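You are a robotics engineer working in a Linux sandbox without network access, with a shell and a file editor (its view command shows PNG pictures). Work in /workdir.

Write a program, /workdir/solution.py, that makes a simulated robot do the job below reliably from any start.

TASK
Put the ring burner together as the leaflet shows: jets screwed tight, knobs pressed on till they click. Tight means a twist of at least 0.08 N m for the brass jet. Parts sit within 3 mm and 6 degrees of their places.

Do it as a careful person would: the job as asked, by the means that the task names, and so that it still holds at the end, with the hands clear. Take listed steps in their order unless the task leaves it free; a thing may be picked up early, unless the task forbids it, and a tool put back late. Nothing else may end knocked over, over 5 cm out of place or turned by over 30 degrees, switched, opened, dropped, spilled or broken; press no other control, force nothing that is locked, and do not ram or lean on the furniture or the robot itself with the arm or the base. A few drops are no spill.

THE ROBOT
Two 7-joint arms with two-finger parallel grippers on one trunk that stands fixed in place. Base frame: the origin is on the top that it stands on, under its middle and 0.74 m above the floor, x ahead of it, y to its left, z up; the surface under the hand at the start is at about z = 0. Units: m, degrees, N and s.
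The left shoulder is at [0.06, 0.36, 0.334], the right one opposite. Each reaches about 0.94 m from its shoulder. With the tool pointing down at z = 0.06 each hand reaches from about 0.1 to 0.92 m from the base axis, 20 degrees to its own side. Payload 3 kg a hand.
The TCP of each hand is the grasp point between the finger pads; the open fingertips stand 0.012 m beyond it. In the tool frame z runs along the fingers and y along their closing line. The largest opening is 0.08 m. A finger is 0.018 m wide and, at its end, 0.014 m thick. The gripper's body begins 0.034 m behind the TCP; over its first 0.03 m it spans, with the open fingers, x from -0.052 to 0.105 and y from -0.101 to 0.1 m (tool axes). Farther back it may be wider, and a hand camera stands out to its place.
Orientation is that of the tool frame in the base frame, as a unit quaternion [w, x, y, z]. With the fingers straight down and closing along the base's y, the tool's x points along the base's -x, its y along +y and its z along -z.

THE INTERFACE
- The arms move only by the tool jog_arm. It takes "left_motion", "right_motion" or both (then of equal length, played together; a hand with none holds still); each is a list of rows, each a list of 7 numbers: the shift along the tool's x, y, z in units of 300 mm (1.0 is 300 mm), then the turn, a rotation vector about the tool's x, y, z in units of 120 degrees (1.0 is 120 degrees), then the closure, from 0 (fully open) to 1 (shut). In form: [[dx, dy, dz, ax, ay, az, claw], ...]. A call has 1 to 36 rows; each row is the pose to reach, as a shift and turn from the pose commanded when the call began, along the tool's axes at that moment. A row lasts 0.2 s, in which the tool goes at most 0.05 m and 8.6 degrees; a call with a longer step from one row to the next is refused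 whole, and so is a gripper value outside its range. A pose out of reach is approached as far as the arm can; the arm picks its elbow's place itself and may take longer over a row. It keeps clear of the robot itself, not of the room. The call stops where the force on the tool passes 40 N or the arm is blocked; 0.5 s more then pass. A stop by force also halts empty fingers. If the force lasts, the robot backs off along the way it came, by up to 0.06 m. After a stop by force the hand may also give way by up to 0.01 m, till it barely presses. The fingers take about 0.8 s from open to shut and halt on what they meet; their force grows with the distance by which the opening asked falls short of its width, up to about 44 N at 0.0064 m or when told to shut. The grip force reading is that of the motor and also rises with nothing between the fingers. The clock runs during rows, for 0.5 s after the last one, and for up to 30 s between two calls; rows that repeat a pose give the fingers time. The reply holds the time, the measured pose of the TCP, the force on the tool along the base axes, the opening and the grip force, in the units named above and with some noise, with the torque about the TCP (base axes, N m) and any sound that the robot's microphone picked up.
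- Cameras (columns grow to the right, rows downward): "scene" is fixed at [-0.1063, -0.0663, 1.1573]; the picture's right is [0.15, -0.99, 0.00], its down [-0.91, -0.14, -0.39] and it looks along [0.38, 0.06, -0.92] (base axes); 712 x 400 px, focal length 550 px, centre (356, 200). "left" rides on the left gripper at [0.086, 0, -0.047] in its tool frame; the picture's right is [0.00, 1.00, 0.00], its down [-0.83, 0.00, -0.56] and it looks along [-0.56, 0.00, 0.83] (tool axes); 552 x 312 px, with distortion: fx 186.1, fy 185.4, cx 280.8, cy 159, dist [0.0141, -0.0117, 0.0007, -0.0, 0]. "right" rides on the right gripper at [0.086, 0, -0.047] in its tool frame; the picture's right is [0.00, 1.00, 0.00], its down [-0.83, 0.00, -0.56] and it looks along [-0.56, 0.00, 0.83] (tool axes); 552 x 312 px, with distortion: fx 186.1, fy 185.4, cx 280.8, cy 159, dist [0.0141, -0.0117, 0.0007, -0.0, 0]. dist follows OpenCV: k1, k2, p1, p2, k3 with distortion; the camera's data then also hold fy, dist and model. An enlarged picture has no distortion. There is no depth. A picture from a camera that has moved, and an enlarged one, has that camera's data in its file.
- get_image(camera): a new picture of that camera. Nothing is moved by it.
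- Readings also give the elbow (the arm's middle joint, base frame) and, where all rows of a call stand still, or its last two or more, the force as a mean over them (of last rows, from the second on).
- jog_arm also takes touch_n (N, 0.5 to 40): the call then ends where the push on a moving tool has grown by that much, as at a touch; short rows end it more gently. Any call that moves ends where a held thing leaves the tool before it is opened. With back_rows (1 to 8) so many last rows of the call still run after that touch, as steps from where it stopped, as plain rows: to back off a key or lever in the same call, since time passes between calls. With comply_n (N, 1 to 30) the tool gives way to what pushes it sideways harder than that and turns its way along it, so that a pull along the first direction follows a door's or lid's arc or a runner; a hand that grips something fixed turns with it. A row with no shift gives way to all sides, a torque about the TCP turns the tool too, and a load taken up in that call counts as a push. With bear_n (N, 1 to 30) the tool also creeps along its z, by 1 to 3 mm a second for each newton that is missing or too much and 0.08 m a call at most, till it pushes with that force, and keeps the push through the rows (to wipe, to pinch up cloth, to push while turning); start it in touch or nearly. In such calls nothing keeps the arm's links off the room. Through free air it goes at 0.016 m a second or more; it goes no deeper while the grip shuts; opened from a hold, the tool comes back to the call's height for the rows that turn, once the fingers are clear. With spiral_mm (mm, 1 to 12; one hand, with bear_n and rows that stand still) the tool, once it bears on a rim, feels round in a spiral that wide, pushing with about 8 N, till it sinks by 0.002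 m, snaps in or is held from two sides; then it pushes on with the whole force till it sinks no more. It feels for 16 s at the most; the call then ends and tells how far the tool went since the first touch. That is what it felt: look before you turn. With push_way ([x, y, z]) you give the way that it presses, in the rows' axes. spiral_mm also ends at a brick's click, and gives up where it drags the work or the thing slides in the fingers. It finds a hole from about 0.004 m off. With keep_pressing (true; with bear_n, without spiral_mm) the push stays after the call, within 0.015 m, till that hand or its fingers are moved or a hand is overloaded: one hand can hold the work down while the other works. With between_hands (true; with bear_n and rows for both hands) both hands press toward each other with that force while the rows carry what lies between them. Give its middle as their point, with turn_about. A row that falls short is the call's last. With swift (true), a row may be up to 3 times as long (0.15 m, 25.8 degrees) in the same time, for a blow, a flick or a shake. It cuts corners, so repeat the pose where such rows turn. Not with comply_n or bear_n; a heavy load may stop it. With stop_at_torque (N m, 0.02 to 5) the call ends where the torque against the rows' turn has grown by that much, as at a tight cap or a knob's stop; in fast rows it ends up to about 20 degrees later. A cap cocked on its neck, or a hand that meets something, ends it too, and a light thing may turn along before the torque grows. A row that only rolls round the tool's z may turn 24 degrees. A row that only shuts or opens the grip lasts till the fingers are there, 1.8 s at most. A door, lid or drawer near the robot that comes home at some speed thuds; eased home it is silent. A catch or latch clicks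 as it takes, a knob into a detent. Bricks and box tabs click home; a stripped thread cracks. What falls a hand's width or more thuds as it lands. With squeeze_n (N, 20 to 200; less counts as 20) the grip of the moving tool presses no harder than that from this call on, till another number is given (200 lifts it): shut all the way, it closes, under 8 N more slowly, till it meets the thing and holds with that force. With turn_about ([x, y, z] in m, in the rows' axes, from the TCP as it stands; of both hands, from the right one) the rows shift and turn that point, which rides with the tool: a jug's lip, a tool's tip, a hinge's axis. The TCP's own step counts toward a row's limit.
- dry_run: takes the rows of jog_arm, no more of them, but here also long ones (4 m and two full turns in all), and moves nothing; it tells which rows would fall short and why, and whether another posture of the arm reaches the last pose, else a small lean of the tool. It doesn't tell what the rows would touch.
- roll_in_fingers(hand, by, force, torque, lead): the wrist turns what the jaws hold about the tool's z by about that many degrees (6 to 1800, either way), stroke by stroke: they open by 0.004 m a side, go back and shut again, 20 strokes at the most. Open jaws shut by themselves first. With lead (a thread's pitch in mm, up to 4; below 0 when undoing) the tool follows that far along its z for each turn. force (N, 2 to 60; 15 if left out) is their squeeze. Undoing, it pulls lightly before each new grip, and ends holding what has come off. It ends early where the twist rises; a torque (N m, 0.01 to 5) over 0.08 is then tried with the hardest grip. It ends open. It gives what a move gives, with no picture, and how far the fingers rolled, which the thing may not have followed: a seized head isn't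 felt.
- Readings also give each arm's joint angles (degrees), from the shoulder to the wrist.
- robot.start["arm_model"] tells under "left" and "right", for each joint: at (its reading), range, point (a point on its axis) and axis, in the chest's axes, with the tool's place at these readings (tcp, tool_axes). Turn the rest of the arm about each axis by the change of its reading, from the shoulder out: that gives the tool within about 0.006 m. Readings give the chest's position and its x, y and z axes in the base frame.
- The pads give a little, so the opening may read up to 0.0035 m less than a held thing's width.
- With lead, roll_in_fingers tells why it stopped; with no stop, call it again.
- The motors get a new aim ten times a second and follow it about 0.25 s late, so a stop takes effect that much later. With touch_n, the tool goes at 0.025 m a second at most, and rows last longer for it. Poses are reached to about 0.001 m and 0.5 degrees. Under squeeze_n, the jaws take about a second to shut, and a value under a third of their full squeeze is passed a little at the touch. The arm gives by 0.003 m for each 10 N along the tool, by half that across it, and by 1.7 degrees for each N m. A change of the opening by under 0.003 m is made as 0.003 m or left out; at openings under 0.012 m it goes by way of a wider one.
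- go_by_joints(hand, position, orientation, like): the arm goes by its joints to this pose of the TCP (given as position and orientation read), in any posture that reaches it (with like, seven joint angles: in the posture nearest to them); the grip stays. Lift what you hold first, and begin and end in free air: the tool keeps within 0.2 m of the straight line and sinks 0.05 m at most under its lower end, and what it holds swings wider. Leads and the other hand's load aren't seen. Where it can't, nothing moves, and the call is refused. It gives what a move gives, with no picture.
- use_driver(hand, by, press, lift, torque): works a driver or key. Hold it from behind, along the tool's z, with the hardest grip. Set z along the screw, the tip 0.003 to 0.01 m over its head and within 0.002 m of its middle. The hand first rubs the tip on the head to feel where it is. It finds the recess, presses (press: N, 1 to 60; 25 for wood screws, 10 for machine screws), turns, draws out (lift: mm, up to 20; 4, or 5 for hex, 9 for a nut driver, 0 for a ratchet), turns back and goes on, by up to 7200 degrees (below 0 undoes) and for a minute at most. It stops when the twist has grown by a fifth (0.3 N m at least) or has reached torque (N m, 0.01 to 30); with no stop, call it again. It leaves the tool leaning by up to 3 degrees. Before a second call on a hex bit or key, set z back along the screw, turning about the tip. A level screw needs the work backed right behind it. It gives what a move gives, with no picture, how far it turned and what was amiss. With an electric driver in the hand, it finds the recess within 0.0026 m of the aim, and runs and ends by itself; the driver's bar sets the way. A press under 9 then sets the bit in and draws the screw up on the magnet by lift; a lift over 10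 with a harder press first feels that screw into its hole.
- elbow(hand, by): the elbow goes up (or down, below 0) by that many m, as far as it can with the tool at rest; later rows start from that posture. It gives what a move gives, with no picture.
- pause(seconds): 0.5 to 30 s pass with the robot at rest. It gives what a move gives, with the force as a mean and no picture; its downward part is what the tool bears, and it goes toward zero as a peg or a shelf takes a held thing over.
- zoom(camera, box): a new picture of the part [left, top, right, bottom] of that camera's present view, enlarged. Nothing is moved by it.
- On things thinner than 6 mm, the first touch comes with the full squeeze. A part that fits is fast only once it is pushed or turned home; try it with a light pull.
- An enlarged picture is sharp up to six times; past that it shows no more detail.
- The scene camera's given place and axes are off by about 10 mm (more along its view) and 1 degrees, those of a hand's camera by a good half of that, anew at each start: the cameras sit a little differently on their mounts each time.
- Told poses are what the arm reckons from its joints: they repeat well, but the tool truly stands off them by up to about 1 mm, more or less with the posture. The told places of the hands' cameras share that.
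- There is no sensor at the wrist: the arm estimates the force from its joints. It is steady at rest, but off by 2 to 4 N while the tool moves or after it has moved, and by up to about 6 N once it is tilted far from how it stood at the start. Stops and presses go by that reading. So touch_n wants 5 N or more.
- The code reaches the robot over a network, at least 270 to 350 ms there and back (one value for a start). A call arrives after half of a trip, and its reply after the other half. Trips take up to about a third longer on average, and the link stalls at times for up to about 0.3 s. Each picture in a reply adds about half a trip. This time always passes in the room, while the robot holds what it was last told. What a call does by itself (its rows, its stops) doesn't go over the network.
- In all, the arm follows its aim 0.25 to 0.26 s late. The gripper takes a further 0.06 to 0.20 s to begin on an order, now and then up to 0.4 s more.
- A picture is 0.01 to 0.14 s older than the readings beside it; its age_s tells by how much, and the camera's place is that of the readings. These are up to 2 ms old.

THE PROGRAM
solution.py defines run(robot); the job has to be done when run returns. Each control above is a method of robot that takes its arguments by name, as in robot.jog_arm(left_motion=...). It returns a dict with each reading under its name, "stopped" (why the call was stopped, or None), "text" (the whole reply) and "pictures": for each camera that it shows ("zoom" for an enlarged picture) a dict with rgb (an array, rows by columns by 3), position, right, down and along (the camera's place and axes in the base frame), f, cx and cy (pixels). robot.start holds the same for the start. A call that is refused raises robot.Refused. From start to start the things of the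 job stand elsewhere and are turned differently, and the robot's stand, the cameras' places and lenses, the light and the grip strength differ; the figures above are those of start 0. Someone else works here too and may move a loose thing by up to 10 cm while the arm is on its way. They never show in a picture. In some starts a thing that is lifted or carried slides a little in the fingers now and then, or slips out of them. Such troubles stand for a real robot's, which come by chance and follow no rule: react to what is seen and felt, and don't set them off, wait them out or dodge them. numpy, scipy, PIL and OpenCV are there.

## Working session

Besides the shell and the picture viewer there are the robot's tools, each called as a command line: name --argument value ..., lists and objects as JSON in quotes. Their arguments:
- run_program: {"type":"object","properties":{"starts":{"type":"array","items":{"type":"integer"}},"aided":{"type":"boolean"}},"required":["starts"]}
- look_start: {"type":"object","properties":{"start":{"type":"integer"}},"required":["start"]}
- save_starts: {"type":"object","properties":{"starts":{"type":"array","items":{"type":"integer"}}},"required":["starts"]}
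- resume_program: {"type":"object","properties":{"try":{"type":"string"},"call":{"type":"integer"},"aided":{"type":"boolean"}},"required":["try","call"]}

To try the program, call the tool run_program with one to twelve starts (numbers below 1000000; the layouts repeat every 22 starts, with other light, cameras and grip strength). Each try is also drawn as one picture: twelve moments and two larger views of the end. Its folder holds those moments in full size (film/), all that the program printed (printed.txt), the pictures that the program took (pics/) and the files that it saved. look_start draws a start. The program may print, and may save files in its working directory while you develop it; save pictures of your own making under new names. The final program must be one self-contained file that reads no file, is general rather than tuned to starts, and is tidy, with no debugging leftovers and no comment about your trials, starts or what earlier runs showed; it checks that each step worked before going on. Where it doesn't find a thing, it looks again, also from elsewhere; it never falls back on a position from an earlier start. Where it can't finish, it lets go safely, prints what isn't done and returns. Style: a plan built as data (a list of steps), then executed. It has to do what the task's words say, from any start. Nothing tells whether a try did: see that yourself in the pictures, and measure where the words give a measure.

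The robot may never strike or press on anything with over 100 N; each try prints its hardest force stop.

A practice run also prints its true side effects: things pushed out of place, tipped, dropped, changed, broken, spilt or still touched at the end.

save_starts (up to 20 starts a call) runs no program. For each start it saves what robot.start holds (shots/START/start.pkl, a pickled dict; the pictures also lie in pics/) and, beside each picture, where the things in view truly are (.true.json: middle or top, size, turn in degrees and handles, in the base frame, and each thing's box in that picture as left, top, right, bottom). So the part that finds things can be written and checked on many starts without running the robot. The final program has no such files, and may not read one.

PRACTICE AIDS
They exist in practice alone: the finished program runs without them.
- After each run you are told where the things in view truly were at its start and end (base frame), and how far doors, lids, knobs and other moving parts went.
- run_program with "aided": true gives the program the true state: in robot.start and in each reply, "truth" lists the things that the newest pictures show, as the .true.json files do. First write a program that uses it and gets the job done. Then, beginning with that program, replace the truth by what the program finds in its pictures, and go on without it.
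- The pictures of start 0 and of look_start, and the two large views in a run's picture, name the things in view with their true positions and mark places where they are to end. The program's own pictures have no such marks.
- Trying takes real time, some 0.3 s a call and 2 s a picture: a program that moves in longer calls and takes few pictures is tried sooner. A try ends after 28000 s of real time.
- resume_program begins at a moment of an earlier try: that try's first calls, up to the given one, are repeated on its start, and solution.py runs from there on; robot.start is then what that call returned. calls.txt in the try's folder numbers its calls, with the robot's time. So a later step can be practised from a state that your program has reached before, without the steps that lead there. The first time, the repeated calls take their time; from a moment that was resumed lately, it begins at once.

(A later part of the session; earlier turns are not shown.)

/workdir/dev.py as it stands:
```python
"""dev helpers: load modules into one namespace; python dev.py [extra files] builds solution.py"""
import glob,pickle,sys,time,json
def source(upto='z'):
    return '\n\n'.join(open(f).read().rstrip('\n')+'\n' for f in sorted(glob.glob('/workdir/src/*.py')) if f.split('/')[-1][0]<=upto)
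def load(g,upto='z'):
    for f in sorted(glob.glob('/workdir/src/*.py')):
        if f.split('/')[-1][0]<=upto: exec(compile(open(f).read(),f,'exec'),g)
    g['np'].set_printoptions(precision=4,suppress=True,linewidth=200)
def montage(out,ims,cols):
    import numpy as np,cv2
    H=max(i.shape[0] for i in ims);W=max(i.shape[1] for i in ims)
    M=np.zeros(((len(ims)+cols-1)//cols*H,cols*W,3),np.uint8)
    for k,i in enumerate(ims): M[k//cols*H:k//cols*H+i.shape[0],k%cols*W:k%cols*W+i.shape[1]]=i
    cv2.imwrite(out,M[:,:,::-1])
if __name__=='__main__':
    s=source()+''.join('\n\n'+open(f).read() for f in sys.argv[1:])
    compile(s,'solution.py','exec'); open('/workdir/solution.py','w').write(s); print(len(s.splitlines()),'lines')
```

```bash
cd /workdir && W=200 ./lg 017 20 | tail -n +1 | awk '$1>=60' | head -90
```

```text
60 151.7 . jog_ l 1 (342.1 -254.9 80.1) t0 F [0, 1, -1] g28.8 
62 155.2 . jog_ l 12 {'touch_n': 10} (341.8 -254.8 25.4) t0 F [0, 2, 1] g28.8 
63 156.5 . jog_ l 1 (341.8 -254.8 25.1) t0 F [0, 2, 1] g16.1 
64 158.5 . jog_ l 6 (341.8 -254.9 60.1) t0 F [0, 1, 0] g16.1 
64 158.5 > bring middle jet
65 160.8 . jog_ l 7 (342.0 -254.0 184.5) t0 F [0, 0, 0] g16.1 
66 162.9 . go_b l (379.5 -34.0 184.3) t0 F [0, 1, 0] g16.1 q50,6,1,135,0,39,-39 off1 
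67 165.4 . jog_ l 8 (379.7 -35.0 82.2) t0 F [0, 1, 0] g16.1 
68 165.4 = held (-1.0 -1.2 14.2) [ -0.5 0.2 -57.3] no truth near
70 165.4 = seat off (-1.3 -1.1 -0.0)
71 168.7 . jog_ l 1 (379.5 -34.8 82.5) t1 F [0, 1, 1] g16.1 
73 170.6 . jog_ l 4 (379.4 -34.8 63.9) t1 F [0, 0, 0] g16.1 
73 170.6 > lower middle jet
74 173.7 . jog_ l 11 {'bear_n': 10, 'push_way': [0.01, -0.0, 1.0]} (379.1 -34.7 56.5) t0 F [-2, 2, 8] g16.1 
75 241.8 . roll l {'by': 1800, 'force': 15, 'torque': 0.12, 'lead': 1.0} (378.8 -35.2 53.8) t1 F [0, 1, -1] g27.1 the twist at the wrist rose to the torque asked for fingers rolled: 1057.0 strokes: 8 
75 241.8 > let_go
76 242.8 . jog_ l 1 (378.8 -35.2 53.8) t1 F [0, 1, -1] g27.1 
77 244.7 . jog_ l 5 (379.1 -34.8 76.0) t1 F [-1, 2, -1] g27.1 
78 246.3 . jog_ l 4 (378.7 -35.0 115.6) t1 F [-1, 0, -1] g27.1 
78 246.3 > check middle jet
80 246.3 = seat off (-0.9 -0.9 0.0)
81 246.3 = check (-0.8 -0.9 0.4) (378.5 -36.1 38.4) t0.1 no truth near
81 246.3 < cpu fit_part 45
81 246.3 > fit_part right jet
81 246.3 = plan right cost 112.3 final (517.2 -185.8 26.0) tilt 0 gap 38 q [20, 18, 1, 139, 0, 23, 26]
82 253.8 . jog_ l 4 (378.9 -34.6 181.5) t1 F [-1, 2, 1] g27.1 
83 256.7 . go_b l (562.3 366.4 245.8) t16 F [0, 2, -1] g27.1 q-16,-1,20,133,-21,50,-100 off5 
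84 259.4 . go_b l (395.1 712.4 361.1) t6 F [1, 0, 1] g27.1 q-4,-20,-40,132,-13,58,-38 off1 
85 261.4 . go_b l (252.0 838.8 292.7) t2 F [1, 2, 0] g27.1 q12,-16,-78,128,-16,56,0 off0 
86 262.7 . jog_ r 1 (251.9 -838.6 292.2) t2 F [0, -1, 1] g38.4 
87 266.1 . go_b r (517.1 -185.8 182.5) t0 F [0, -2, 1] g38.4 q28,4,-8,139,1,37,25 off9 
88 268.6 . jog_ r 8 (517.0 -186.5 81.0) t0 F [0, -1, 3] g38.4 
89 268.6 = spot (514.8 -196.3 18.6) t90.5 err (0.4 0.6 0.5) true tilt 90
89 268.6 > grasp
90 270.5 . jog_ r 1 (515.2 -184.8 81.4) t1 F [-1, -2, 2] g38.4 
92 273.9 . jog_ r 11 {'touch_n': 10} (515.6 -184.1 25.9) t1 F [-1, -1, 2] g38.4 
93 275.2 . jog_ r 1 (515.5 -184.1 26.1) t1 F [-1, 0, 3] g23.5 
94 277.2 . jog_ r 6 (515.5 -184.1 61.0) t1 F [-2, -1, -1] g23.5 
94 277.2 > bring right jet
94 277.2 > set_down
95 277.2 = held (0.2 -11.5 7.6) [ 0.6 57.3 -0.5] err (0.2 1.3 0.5) true tilt 90
96 283.5 . jog_ r 12 (420.5 -240.0 56.3) t0 F [0, 0, 1] g23.5 
97 283.5 = held (0.0 -12.0 7.8) [ 0.6 57.3 0. ] err (0.4 0.9 0.5) true tilt 90
98 287.2 . jog_ r 6 {'touch_n': 10} (420.5 -240.0 29.1) t0 F [-1, -1, 3] g23.5 
99 288.8 . jog_ r 4 {'touch_n': 10} (420.5 -240.2 26.2) t0 F [-2, -1, 4] g23.5 
99 288.8 > let_go
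100 290.2 . jog_ r 1 (420.5 -240.2 26.1) t0 F [-2, -1, 4] g35.5 
101 292.1 . jog_ r 5 (420.8 -240.4 48.0) t0 F [-1, 0, 0] g35.5 
102 293.7 . jog_ r 4 (420.6 -240.4 88.7) t0 F [0, -2, 0] g35.5 
103 293.7 = spot (420.1 -252.5 19.4) t91.1 err (0.0 0.5 1.2) true tilt 90
103 293.7 = plan left cost 23.8 final (420.0 -237.8 26.3) tilt -21 gap 27 q [-38, 41, -20, 109, -1, 15, 39]
104 301.0 . jog_ r 5 (420.5 -241.0 182.4) t0 F [-2, -1, 1] g35.5 
105 304.8 . go_b r (253.4 -837.4 292.4) t2 F [-1, -1, 2] g35.5 q10,-14,-76,128,-14,56,-1 off2 
106 307.9 . go_b l (573.3 509.7 305.2) t7 F [0, 1, 0] g27.1 q25,-4,-40,128,-8,50,-14 off1 
107 310.7 . go_b l (496.1 39.5 214.5) t1 F [2, 1, 0] g27.1 q37,7,-1,128,0,44,-29 off1 
108 312.4 . go_b l (419.5 -217.3 184.3) t21 F [0, 1, 1] g27.1 q35,28,23,111,3,25,-38 off0 
109 315.8 . jog_ l 9 (420.4 -217.7 77.7) t21 F [0, 2, 0] g27.1 
110 315.8 = spot (418.1 -252.3 19.3) t88.7 err (-2.2 0.6 1.6) true tilt 90
110 315.8 > grasp
111 317.8 . jog_ l 1 (417.6 -218.7 78.1) t19 F [0, 2, 0] g27.1 
113 321.2 . jog_ l 11 {'touch_n': 10} (417.7 -237.7 26.8) t19 F [0, 2, 0] g27.1 
114 322.4 . jog_ l 1 (417.6 -237.6 26.8) t19 F [0, 2, 0] g15.6 
115 324.5 . jog_ l 6 (417.5 -237.5 62.3) t19 F [0, 2, -1] g15.6 
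115 324.5 > bring right jet
115 324.5 > set_down
116 324.5 = held (-11.3 -1.1 12.3) [ 53.8 -0.2 -19.6] err (-2.6 0.8 0.5) true tilt 89
117 328.6 . jog_ l 7 (418.2 -237.0 186.8) t19 F [0, 1, 0] g15.6 
118 331.1 . go_b l (387.1 -259.1 223.1) t31 F [1, 1, 0] g15.6 q18,35,45,107,3,29,19 off1 
119 334.0 . go_b l (382.4 -333.8 189.7) t53 F [2, 1, -1] g15.6 q15,60,58,93,6,26,100 off3 
120 336.9 . jog_ l 10 (382.7 -333.7 59.0) t53 F [0, 0, 0] g15.6 
121 336.9 = held (-10.3 0.7 13.4) [ 54.1 -0.6 -19. ] err (-1.8 -2.4 3.0) true tilt 18
122 339.9 . jog_ l 6 {'touch_n': 10} (382.0 -333.7 31.7) t53 F [0, 0, 0] g15.6 
123 341.5 . jog_ l 4 {'touch_n': 10} (382.4 -333.6 31.6) t53 F [-1, 2, 7] g15.6 
123 341.5 > let_go
124 343.2 . jog_ l 1 (382.5 -333.4 31.5) t53 F [0, 0, 1] g28.8 
125 345.0 . jog_ l 5 (391.1 -318.5 41.7) t53 F [1, 0, 0] g28.8 
126 346.8 . jog_ l 5 (391.5 -318.1 85.3) t53 F [2, 2, 0] g28.8 
127 346.8 = spot (380.2 -336.5 13.0) t0.1 err (-1.8 -1.5 3.0) true tilt 0
127 346.8 = plan right cost 5.9 final (380.2 -336.5 27.0) tilt -0 gap 27 q [4, 0, 0, 170, 0, 11, -161]
128 350.4 . jog_ l 5 (391.3 -318.4 185.1) t52 F [2, 2, 0] g28.8 
129 354.4 . go_b l (363.2 -84.3 394.6) t17 F [1, 0, 0] g28.8 q42,-13,14,128,-1,47,65 off2 
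130 357.4 . go_b l (583.3 420.2 383.5) t13 F [-1, 1, 0] g28.8 q25,-14,-30,128,-8,52,32 off1 
131 359.8 . go_b l (251.6 837.6 292.4) t2 F [1, 0, 0] g28.8 q12,-16,-78,128,-16,56,0 off0 
132 361.7 . jog_ r 1 (252.3 -838.1 292.2) t2 F [-1, 0, 1] g27.4 
133 366.5 . go_b r (380.3 -336.9 182.4) t0 F [0, -2, 1] g27.4 q5,-24,-1,169,-1,35,-160 off1 
134 368.9 . jog_ r 8 (380.6 -336.1 82.0) t0 F [0, -1, 3] g27.4 
135 368.9 = spot (384.3 -335.0 11.2) t0.6 err (2.4 -0.0 1.1) true tilt 0
135 368.9 > grasp
136 371.6 . jog_ r 1 (384.0 -334.8 80.7) t0 F [-2, 0, 2] g27.4 
138 374.9 . jog_ r 11 {'touch_n': 10} (384.6 -334.7 25.0) t0 F [-2, 0, 3] g27.4 
```

```bash
cd /workdir && cat src/g_search.py; cat vdev.py; cat tmp/t16.py; cat plan.sh
```

```text
# ---------------------------------------------------------------- finding things

CELL = 20 * MM
# A way of resting: the orientation, how many degrees the tilt may be off it, and how much to believe in it.
Attitude = namedtuple("Attitude", "R play belief")
Guess = namedtuple("Guess", "score T attitude")
LEVEL, OVERTURNED = Attitude(np.eye(3), 0.3, 1.0), Attitude(turn(Y, 180), 3, 0.75)


def attitudes(R, step, play, belief):
    return [Attitude(turn(Z, yaw) @ R, play, belief) for yaw in range(0, 360, step)]


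SMALL_ATTITUDES = (LEVEL, OVERTURNED, *attitudes(turn(Y, 20), 45, 8, 0.87), *attitudes(turn(Y, 90), 15, 4, 1.0))
RING_ATTITUDES = (LEVEL, OVERTURNED, *attitudes(turn(Y, 6), 90, 4, 0.9))
FLAT_ATTITUDES = [a for roll in (0, 90, -90) for a in attitudes(turn(X, roll), 12, 2 if roll else 0.4, 0.8 if roll else 1)]


def find_frame(views):
    """Roughly where the frame stands, from the pattern of its brass studs and stems."""
    marks = []
    for view in views:
        _, _, stats, middles = cv2.connectedComponentsWithStats(view.colours["brass"].astype(np.uint8))
        for area, point in zip(stats[1:, cv2.CC_STAT_AREA], view.cast(middles[1:], 40 * MM)):
            if 150 < area / (MM * view.scale(point)) ** 2 < 900:
                marks.append(point * (1, 1, 0))
    pattern, guesses = np.c_[STUDS + STEMS, np.zeros(5)] * MM, []
    for a, b in itertools.permutations(marks, 2):
        if abs(np.linalg.norm(b - a) - np.linalg.norm(pattern[2] - pattern[1])) < 12 * MM:
            T = pose((a + b) / 2, np.c_[np.cross(unit(b - a), Z), unit(b - a), Z])
            guesses.append((cKDTree(marks).query(apply(T, pattern))[0].max(), shifted(T, BOARD_TOP * Z)))
    miss, T = min(guesses, key=lambda guess: guess[0], default=(np.inf, None))
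    return T if miss < 14 * MM else None


def floors(places, bodies):
    """The points above these places of the table on which something could rest."""
    columns = np.insert(places, 2, 0, axis=1)[:, None] + np.arange(-1, 150, 2)[:, None] * MM * Z
    solid = (clearance(columns[..., None, :], bodies) < 0) | (columns[..., 2] < 0)
    top = solid[:, :-8] & ~np.any([solid[:, k:k - 8 or None] for k in range(1, 9)], axis=0)
    return columns[:, :-8][top] + MM * Z


def resting(shape, R, point):
    """The pose with that orientation in which the shape rests above the point."""
    return pose(point - (*R[:2] @ shape.middle, (shape.creases[0] @ R[2]).min()), R)


def guesses(kind, views, spots):
    """Scored first guesses at the poses of things of that kind that rest near the spots."""
    shape, hints = kind.shape, [view.hints(kind.colour) for view in views]
    probes = shape.skin()[::len(shape.skin()) // 40]
    for attitude in kind.attitudes:
        rest = resting(shape, attitude.R, np.zeros(3))
        shown, hinted = np.zeros((2, len(spots), len(views)), bool)
        for index, (view, away) in enumerate(zip(views, hints)):
            near = view.holds(spots, -shape.radius * view.scale(view.cast(view.centre, 0)))
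            points = spots[near, None] + apply(rest, probes)
            inside = view.holds(points)
            columns, rows = np.moveaxis(np.clip(view.project(points), 0, view.size - 1).astype(int), -1, 0)
            close = away[rows, columns] < 0.7 * CELL * view.focus / np.linalg.norm(points - view.eye, axis=-1)
            shown[near, index] = inside.mean(1) > 0.4
            hinted[near, index] = shown[near, index] & ((close & inside).sum(1) > 0.8 * inside.sum(1))
        for index in np.flatnonzero(hinted.sum(1) > 0.3 * shown.sum(1)):
            T, score = slide(shape, shifted(rest, spots[index]), itertools.compress(views, hinted[index]), 0.55 * CELL)
            yield Guess(score * attitude.belief, T, attitude)


def showing(views, shape, T):
    return [view for view in views if view.holds(apply(T, shape.creases[0][::20])).mean() > 0.3]


def headroom(shape, T, bodies):
    """How far a pose floats above what could carry it; below zero where it sinks in."""
    skin = apply(T, shape.skin())
    return np.minimum(clearance(skin, bodies), skin[..., 2].min(-1))


def settle(kind, guess, views, bodies):
    """Fits a guess to the views, resting on something; gives the fitted guess and the share of its edges seen."""
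    shape, play, views = kind.shape, guess.attitude.play, showing(views, kind.shape, guess.T)
    T = fit(shape, guess.T, views, certainty((8, 8, 0.5 + 0.3 * play), (play, play, 10)), bodies)[0]
    if play > 1:
        T = fit(shape, shifted(T, -headroom(shape, T, bodies) * Z), views, certainty((8, 8, 0.5), (play, play, 10)),
                bodies, reaches=(1.6, 0.9, 0.5))[0]
    share, count, cover = agreement(shape, T, views, bodies, kind.colour)
    share *= abs(headroom(shape, T, bodies)) < 4 * MM
    return Guess(share * np.sqrt(count) * guess.attitude.belief, T, guess.attitude), share * min(1.0, cover / 0.6)


def unlike(kind, A, B):
    degrees = angle(A[:3, 2], B[:3, 2]) if len(kind.turns) > 1 else apart(A, B)[1]
    return degrees > 17 or abs(A[2, 3] - B[2, 3]) > 6 * MM


def turned_right(kind, T, views, bodies):
    """Settles a round thing's turn about its axis: by its holes, or else with its y axis level."""
    shape, axis = kind.shape, T[:3, 2] * (-1 if kind.reversible and T[2, 2] < 0 else 1)
    if shape.bores and views:
        views = showing(views, shape, T)
        T = max((T @ mm(R=turn(Z, degrees)) for degrees in range(0, 180, 2)), key=lambda U: slide(shape, U, views, 0)[1])
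        return fit(shape, T, views, certainty((2, 2, 0.5), (0.5, 0.5, 3)), bodies)[0]
    if len(kind.turns) <= 2:
        return T
    heading = np.degrees(np.arctan2(axis[1], axis[0])) if np.hypot(*axis[:2]) > 0.02 else 0
    R = swing(turn(Z, heading) @ turn(Y, angle(axis, Z)) @ Z, axis) @ turn(Z, heading) @ turn(Y, angle(axis, Z))
    return pose(apply(T, shape.middle * Z) - R @ (shape.middle * Z), R)


def explain(views, kind, T):
    for view in views:
        if view.holds(apply(T, kind.shape.creases[0])).any():
            view.explain(kind.shape, T, {"grey": ["black"], "black": []}.get(kind.colour, [kind.colour]))


def search(kind, count, views, places, bodies, expected=None):
    """The poses of up to so many things of that kind near the places; the views no longer show them afterwards."""
    shape, bodies, found, misses = kind.shape, list(bodies), [], 0
    spots = np.vstack([floors(places + step, bodies) - (*step, 0) for step in CELL * square(1)[[1, 3, 4, 5, 7]]])
    ranked = sorted(guesses(kind, views, np.unique(spots.round(4), axis=0)), key=lambda guess: -guess.score)
    ranked = [guess for guess in ranked if guess.score > 0]
    if expected is not None:
        nearest = min(kind.attitudes, key=lambda attitude: angle(attitude.R[:, 2], expected[:3, 2]))
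        ranked.append(Guess(0, expected, nearest._replace(belief=1.1 * nearest.belief)))
    while ranked and len(found) < count and misses < 6:
        middles = np.array([apply(guess.T, shape.middle) for guess in ranked])
        near = np.linalg.norm(middles - middles[0], axis=1) < min(shape.radius, 25 * MM)
        rivals = []
        for guess in itertools.compress(ranked, near):
            if guess.T is expected or (len(rivals) < 7 and guess.score > 0.6 * ranked[0].score
                                       and all(unlike(kind, guess.T, rival.T) for rival in rivals)):
                rivals.append(guess)
        ranked = list(itertools.compress(ranked, ~near))
        best, share = max((settle(kind, rival, views, bodies) for rival in rivals), key=lambda pair: pair[0].score)
        if share < (0.3 if kind.colour == "grey" else 0.18):
            misses += 1
            continue
        found.append(turned_right(kind, best.T, views, bodies))
        bodies.append((shape, found[-1]))
        explain(views, kind, found[-1])
        ranked = [guess for guess in ranked if clearance(apply(guess.T, shape.skin()[::7]), bodies[-1:]) > 0]
    return found
import sys; sys.path.insert(0,'/workdir')
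import dev,pickle,time,types; dev.load(globals())
class Rb:
    class Refused(Exception): pass
def mkview(p,arms):
    p=dict(p); p['rgb']=cv2.imdecode(p['rgb'],1) if p['rgb'].ndim<3 else p['rgb']; a=arms[p['hand']]; a.T,a.q,a.gap=p['T'],p['q'],p['gap']
    v=View(p,a); v.rgb=p['rgb']; v.tag=p['tag']; v.p=p; return v
def survey(s,tags=None):
    d=pickle.load(open(f'/workdir/data/survey{s}.pkl','rb')); r=Rb(); r.start=d['start']; arms={h:Arm(r,h) for h in('left','right')}
    return r,arms,[mkview(p,arms) for p in d['log'] if tags is None or p['tag'] in tags],d['truth']
def bright(im,sc=1):
    im=(255*np.clip(im/np.percentile(im,99.5),0,1)**0.75).astype(np.uint8)
    return cv2.resize(im,None,fx=sc,fy=sc,interpolation=cv2.INTER_CUBIC) if sc!=1 else im
def overlay(v,items,sc=2,bodies=()):
    im=bright(v.rgb,sc).copy()
    for sh,T,*c in items:
        p,t=sh.edges(apply(inverse(T),v.eye)); P=apply(T,p); P=P[v.sees(P,bodies)]; u=(v.project(P)+0.5)*sc-0.5
        for a in np.round(u).astype(int): im[a[1]:a[1]+1+(sc>2),a[0]:a[0]+1+(sc>2)]=c[0] if c else (0,255,0)
    return im
def crop(v,sh,T,size=300,extra=(),bodies=()):
    m=apply(T,sh.middle); c=v.project(m); r=sh.radius*v.scale(m)*1.25
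    sc=int(max(1,min(6,round(size/2/r)))); im=overlay(v,[(sh,T),*extra],sc,bodies); c=(np.clip(c,0,v.size)*sc).astype(int)+size; im=cv2.copyMakeBorder(im,size,size,size,size,cv2.BORDER_CONSTANT)
    return im[c[1]-size//2:c[1]+size//2,c[0]-size//2:c[0]+size//2].copy()
def fy(tr): return [t for t in tr if t['name']=='burner frame'][0]['centre'][1]
def vec(T): return np.r_[T[:3,3]*1000,np.degrees(spin_vector(T[:3,:3]))].round(2)
def tune(make,par,free,obs,reaches=(1.5,1.0,0.7,0.5,0.4),sig=1.0):
    """obs: list of dict(views,T,prior,expected,bodies). refines named dims (mm) of make(**par)"""
    par=dict(par)
    def alledges(sh,eye):
        f=[(apply(s.at,p),t@s.at[:3,:3].T) for s in sh.solids+sh.bores for p,t in [s.creases(0.2*MM)]]
        return joined(f)
    for reach in reaches:
        sh=make(**par); alts=[]
        for k in free:
            q=dict(par); q[k]+=0.05; alts.append(make(**q))
        base=alledges(sh,None); tb=cKDTree(np.c_[base[0],base[1]*2e-3])
        fine=[alledges(a,None) for a in alts]; trees=[cKDTree(np.c_[p,t*2e-3]) for p,t in fine]
        n=len(free); A=np.eye(n)/sig**2; B=np.zeros(n); rs=[]
        for o in obs:
            T,_=fit(sh,o['T'],o['views'],o['prior'],o.get('bodies',()),o.get('expected'),reaches=(reach,)); o['T']=T
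            H=np.zeros((6+n,6+n)); g=np.zeros(6+n); H[:6,:6]=o['prior']
            if o.get('expected') is not None: g[:6]=-o['prior']@offset(sh,T,o['expected'])
            for v in o['views']:
                P,Tn=v.outline(sh,T,o.get('bodies',()))
                if len(P)<13: continue
                i,e,w,sl=v.matches(sh,T,(P,Tn),reach*MM); J=np.zeros((len(i),6+n)); J[:,:3]=sl; J[:,3:6]=np.cross((P[i]-sh.middle)@T[:3,:3].T,sl)
                eye=apply(inverse(T),v.eye); F=np.c_[P,Tn*2e-3]; oncrease=tb.query(F)[0]<0.25*MM
                for k,a in enumerate(alts):
                    j=trees[k].query(F)[1]; D=fine[k][0][j]-P; tt=fine[k][1][j]
                    if not oncrease.all():
                        c=[(apply(s.at,p),t@s.at[:3,:3].T) for s in a.solids for p,t in s.contours(apply(s.back,eye),sh.step)]
                        if c:
                            cp,ct=joined(c); j=cKDTree(cp).query(P[~oncrease])[1]; D[~oncrease]=cp[j]-P[~oncrease]; tt[~oncrease]=ct[j]
                    D-=tt*np.sum(D*tt,1)[:,None]; D[np.linalg.norm(D,axis=1)>0.12*MM]=0
                    J[:,6+k]=np.sum((D[i]@T[:3,:3].T)*sl,1)/0.05
                H+=J.T@(J*w[:,None]); g+=J.T@(w*e); rs.append((np.sum(w*e**2),w.sum()))
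            K=H[6:,:6]@np.linalg.inv(H[:6,:6]); A+=H[6:,6:]-K@H[:6,6:]; B+=g[6:]-K@g[:6]
        x=np.linalg.solve(A,B)*1.3
        for k,d in zip(free,x): par[k]=round(float(par[k]+d),2)
        rs=np.sum(rs,0); print(reach,'rms',round(np.sqrt(rs[0]/rs[1]),3),'w',round(rs[1]),' '.join(f'{k}={par[k]}' for k in free),flush=True)
    return par

def calibrated(s,tags=None):
    r,arms,V,tr=survey(s,tags); Fs={}
    for h,a in arms.items(): a.mount,Fs[h]=pickle.load(open(f'/workdir/data/mount{s}{h}.pkl','rb'))
    return r,arms,V,tr,Fs
def closeups():
    r,arms,V,tr,Fs=calibrated(0,['none']); out={}
    for run in ('006','009'):
        for p in pickle.load(open(f'/workdir/runs/{run}_start0/log.pkl','rb')):
            if p['f']<200: continue
            p=dict(p,T=np.eye(4),q=Room.parked(arms[p['hand']])); out.setdefault(p['tag'],[]).append(mkview(p,arms))
    return out,Fs

import json,glob
def records(run,s):
    R=pickle.load(open(f'/workdir/runs/{run}_start{s}/views.pkl','rb'))
    for r in R: r['dir']=f'/workdir/runs/{run}_start{s}'; r['s']=s
    return R
def replay(r,back=0):
    """(job,arm,view) of a logged record; back: an earlier picture at the same pose"""
    rb=Rb(); rb.start=pickle.load(open(f'/workdir/data/survey{r["s"]%22}.pkl','rb'))['start']; job=Job(rb,build_plan()); room=job.room; arm=room.arms[r['hand']=='right']
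    arm.T,arm.q,arm.gap,arm.mount=r['T'],r['q'],r['gap'],r['mount']; room.other(arm).q=r['oq']; room.frame=r['frame']; room.board=r.get('board',r['frame']); room.holders=r['holders']
    room.things=[Thing(KINDS[k],T,f) for k,T,f in r['things']]
    if r['held']: arm.held=Thing(KINDS[r['held'][0]],None); arm.held_at=r['held'][1]
    zs=[int(l.split()[0]) for l in open(r['dir']+'/calls.txt') if 'zoom' in l]; fs=sorted(glob.glob(r['dir']+'/pics/*_zoom.json'),key=lambda f:int(f.split('/')[-1].split('_')[0]))
    f=fs[sum(z<=r['n'] for z in zs)-1-back]; p=json.load(open(f)); p['rgb']=cv2.imread(f[:-4]+'png')[:,:,::-1].copy()
    v=View(p,arm); v.rgb=p['rgb']; return job,arm,v
def sheet(recs,out,cols=3,sc=1,plain=False):
    ims=[]
    for r in recs:
        job,arm,v=replay(r,1 if r['tag']=='seat' else 0)
        im=overlay(v,[(KINDS[r['kind']].shape,r['pose'])] if r['pose'] is not None and not plain else [],sc).copy()
        cv2.putText(im,f"{r['s']}:{r['n']} {r['tag']} {r['kind']}",(4,14),0,0.5,(255,255,0)); ims.append(im)
    dev.montage(out,ims,cols)
def topdown(room,out,centre=(0.36,-0.1),half=0.7,extra=(),size=900):
    im=np.full((size,size,3),255,np.uint8); P=[]
    for sh,T in list(room.bodies())+list(extra):
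        if sh is WALL: continue
        p=apply(T,sh.skin(4*MM if sh not in(BOARD,LEAFLET) else 12*MM)); P.append(p[(p[:,2]<0.25)&(p[:,2]>-0.001)])
    P=np.vstack(P); P=P[np.argsort(P[:,2])]; col=cv2.applyColorMap((np.clip(P[:,2]/0.14,0,1)*255).astype(np.uint8)[:,None],cv2.COLORMAP_JET)[:,0]
    uv=np.c_[(centre[1]-P[:,1])/half,(centre[0]-P[:,0])/half]*size/2+size/2
    for (u,v),c in zip(uv.astype(int),col): cv2.circle(im,(int(u),int(v)),max(1,int(0.002/half*size/2)),tuple(map(int,c)),-1)
    if out: cv2.imwrite(out,im)
    return im
exec(open('/workdir/vdev.py').read())
def world(s):
    r,arms,V,tr,Fs=calibrated(s,['none']); job=Job(r,build_plan()); room=job.room; room.arms=list(arms.values()); room.board=room.frame=blend(*Fs.values(),[.5])[0]
    for a in room.arms: a.q=Room.parked(a); a.T=a.aim=a.links.tool(a.q)
    for name,Ts in pickle.load(open(f'data/found{s}.pkl','rb')).items():
        for T in Ts:
            room.things.append(Thing(KINDS[name],T))
            if name=='pan support': room.holders.append(resting(HOLDER, swing(T[:3, 2], Z) @ T[:3, :3], np.r_[T[:2, 3], BOARD_TOP]))
    return job,room
def go(room,m,held=None):
    """checks the route; returns number of stops"""
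    arm=m.arm; o=room.other(arm); r=''
    if room.passage(o).route(room.passage(o).raised(o.q),Room.parked(o)) is None: r='NOPARK'
    o.q=Room.parked(o); o.T=o.links.tool(o.q); P=room.passage(arm); q0=P.raised(arm.q); st=P.route(q0,m.q); r=r or (('VIA' if P.route(q0,Room.parked(arm)) and P.route(Room.parked(arm),m.q) else 'NOROUTE') if st is None else len(st))
    arm.q=m.q; arm.T=arm.aim=arm.links.tool(m.q); return r
if __name__=='__main__':
  for s in map(int,sys.argv[1:]):
    job,room=world(s); t0=time.time(); out=[]
    for step in job.plan.values():
        t=time.time(); txt=''
        for k in range(5):
            things=job.loose(step.kind); m,th=job.taking(things)
            if m is None:
                o=job.in_the_way(things); txt+=f' BLOCKED at {things[0].T[:3,3].round(3)} t{angle(things[0].T[:3,2],Z):.0f} by {o and o.kind.name}'
                if o is None: th=things[0]; break
                m,th=job.taking([o])
            arm=m.arm; arm.gap=m.gap; r=go(room,m); arm.held,arm.held_at,arm.held_width=th,m.held_at,m.width; arm.gap=m.width; T0=th.T; th.T=None
            txt+=f' {arm.name[0]}{m.cost:.0f}'+(f'/t{angle(m.final[:3,2],-Z):.0f}' if m.final[2,2]>-.99 else '')+(f' R{r}' if r!=1 else '')+(' SWEEP' if m.gap-m.width>.019 else '')
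            m2=job.seating(arm) if th.kind is step.kind else None
            if m2: r=go(room,m2); txt+=(f' R{r}' if r!=1 else ''); arm.held=None; break
            m2,aim=job.planner(th.kind).parking(arm,True); forced=0
            if not m2: txt+=' NOPLACE'; arm.held=None; break
            r=go(room,m2); txt+=f' down{aim}{"!"*forced}'+(f' R{r}' if r!=1 else ''); th.T=come_to_rest(th.kind,m2.final@arm.held_at,aim); arm.held=None
        th.T=job.seat(step); th.fitted=True; job.done[step.name]=th
        out.append(f'{step.kind.name[-7:]}{txt}'+(f' {time.time()-t:.0f}s' if time.time()-t>25 else ''))
    print('==',s,f'{time.time()-t0:.0f}s','|'.join(out),flush=True)
#!/bin/bash
# plan.sh "starts a" "starts b"
export OMP_NUM_THREADS=1 OPENBLAS_NUM_THREADS=1
timeout ${T:-570} python tmp/t16.py $1 > tmp/o1 2>&1 &
timeout ${T:-570} python tmp/t16.py $2 > tmp/o2 2>&1; wait
cat tmp/o1 tmp/o2 | sed 's/ R[23]//g'
```

```bash
cd /workdir && W=200 ./lg 017 20 139 | head -60; cat runs/017_start20/printed.txt | head -30
```

```text
139 376.2 . jog_ r 1 (384.3 -334.6 24.7) t1 F [-1, -1, 3] g15.8 
140 378.2 . jog_ r 6 (384.3 -334.8 60.0) t1 F [0, -1, 0] g15.8 
140 378.2 > bring right jet
141 380.6 . jog_ r 7 (383.6 -335.3 183.4) t1 F [-1, -1, -1] g15.8 
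142 382.6 . go_b r (378.8 -103.2 183.5) t0 F [0, -2, 2] g15.8 q38,-9,1,154,0,35,-142 off1 
143 385.0 . jog_ r 8 (379.6 -103.2 81.8) t0 F [0, -1, 1] g15.8 
144 385.0 = held (-0.5 0.5 14.3) [ 0.9 0. -57.3] err (2.3 0.3 0.4) true tilt 1
146 385.0 = seat off (1.2 0.8 -0.2)
147 388.1 . jog_ r 1 (381.1 -101.4 82.5) t1 F [0, -1, 1] g15.8 
149 390.1 . jog_ r 4 (381.0 -101.6 63.5) t1 F [-2, 0, 2] g15.8 
149 390.1 > lower right jet
150 393.1 . jog_ r 11 {'bear_n': 10, 'push_way': [-0.02, -0.0, 1.0]} (381.4 -102.1 57.4) t1 F [-2, -2, 9] g15.8 
151 462.6 . roll r {'by': 1800, 'force': 15, 'torque': 0.12, 'lead': 1.0} (379.7 -102.0 50.9) t1 F [-2, -1, 2] g26.9 the twist at the wrist rose to the torque asked for fingers rolled: 1071.0 strokes:
151 462.6 > let_go
152 463.6 . jog_ r 1 (379.7 -102.0 50.9) t1 F [-2, -1, 2] g26.9 
153 465.5 . jog_ r 5 (379.4 -102.3 72.9) t1 F [0, 0, -1] g26.9 
154 467.1 . jog_ r 4 (379.1 -101.8 113.2) t1 F [0, -1, -1] g26.9 
154 467.1 > check right jet
156 467.1 = seat off (1.0 0.7 -0.4)
157 467.1 = check (1.1 0.8 -0.2) (380.6 -102.4 37.8) t0.1 err (0.6 0.6 -0.2) true tilt 0
157 467.1 < cpu fit_part 21
157 467.1 > fit_part left jet
157 467.1 = plan left cost 115.1 final (470.0 -189.6 24.6) tilt 1 gap 35 q [-52, 43, -1, 93, 0, 45, -18]
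158 472.8 . jog_ r 4 (378.9 -102.5 183.1) t1 F [-1, 0, 0] g26.9 
159 474.9 . go_b r (520.1 -469.0 265.7) t4 F [0, 1, 1] g26.9 q24,-12,-38,141,-7,45,-8 off1 
160 477.0 . go_b r (251.3 -838.5 292.4) t3 F [1, -1, 0] g26.9 q11,-14,-77,128,-14,56,-2 off2 
161 479.1 . jog_ l 1 (252.6 838.4 292.3) t2 F [0, 1, 0] g34.8 
162 482.2 . go_b l (579.4 402.8 328.6) t5 F [0, 1, 0] g34.8 q37,-9,-40,128,-7,54,3 off1 
163 485.1 . go_b l (472.2 -188.7 182.5) t1 F [0, 1, 0] g34.8 q51,33,2,93,0,54,18 off1 
164 488.4 . jog_ l 8 (471.1 -190.0 79.2) t1 F [1, 0, -1] g34.8 
165 488.4 = spot (476.8 -190.9 18.5) t89.4 no truth near
165 488.4 > grasp
166 491.1 . jog_ l 1 (467.5 -190.7 79.6) t0 F [0, 1, 0] g34.8 
168 494.5 . jog_ l 11 {'touch_n': 10} (465.8 -190.6 24.8) t1 F [0, 0, 1] g34.8 
169 495.7 . jog_ l 1 (465.9 -190.4 24.9) t1 F [0, 1, 1] g15.6 
170 497.7 . jog_ l 6 (465.7 -190.3 60.1) t1 F [0, 1, -1] g15.6 
170 497.7 > bring left jet
170 497.7 > set_down
171 497.7 = held (-4.6 5.8 -3.4) [ 45. -26.3 23.7] no truth near
171 497.7 ! there is no place to set the jet down
171 497.7 ! there is no place to set the jet down
171 497.7 > fit_part left jet
171 497.7 > bring left jet
171 497.7 > set_down
172 497.7 = held (-4.6 5.7 -3.4) [ 45.2 -25.8 23.9] no truth near
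172 497.7 ! there is no place to set the jet down
172 497.7 ! there is no place to set the jet down
173 503.1 . jog_ l 7 (466.7 -189.3 182.5) t1 F [0, 1, 0] g15.6 
173 503.1 > set_down
174 503.1 = held (-4.5 5.5 -3.5) [ 45.3 -25.7 23.9] no truth near
174 503.1 ! there is no place to set the jet down
174 503.1 > fit_part left jet
174 503.1 > bring left jet
174 503.1 > set_down
175 503.1 = held (-4.3 5.4 -3.4) [ 45.3 -25.7 23.8] no truth near
175 503.1 ! there is no place to set the jet down
175 503.1 ! there is no place to set the jet down
175 503.1 > fit_part left jet
175 503.1 > bring left jet
175 503.1 > set_down
The middle jet is in place.
The right jet is in place.
The left jet needs another go: there is no place to set the jet down.
The left jet needs another go: there is no place to set the jet down.
The left jet needs another go: there is no place to set the jet down.
The left jet needs another go: there is no place to set the jet down.
The left jet needs another go: there is no place to set the jet down.
The left jet needs another go: there is no place to set the jet down.
The left jet needs another go: there is no place to set the jet down.
The left jet needs another go: there is no place to set the jet down.
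GIVEN UP left jet the left jet could not be fitted
Withdrawing needs another go: there is no place to set the jet down.
Withdrawing needs another go: there is no place to set the jet down.
Withdrawing needs another go: there is no place to set the jet down.
Not done: left jet, middle tube, right tube, left tube, middle collar, right collar, left collar, cup, burner ring, flame ring, flame cap, pan support 1, pan support 2, pan support 3, pan support 4, right knob, left knob.
real 643 cpu 79 sim 503 calls 182
```

```bash
cd /workdir && cat vw; ./vw 017 20:165,171,174
```

```text
#!/usr/bin/env python
# vw run start:n start:n ...  (n = call numbers, or a tag)
exec(open('/workdir/vdev.py').read())
recs=[]
for a in sys.argv[2:]:
    if ':' not in a: continue
    s,w=a.split(':'); recs+=[r for r in records(sys.argv[1],int(s)) if str(r['n']) in w.split(',') or r['tag'] in w.split(',')]
sheet(recs[:12],'/workdir/tmp/v.png',2 if len(recs)<5 else 3,plain='plain' in sys.argv)
```

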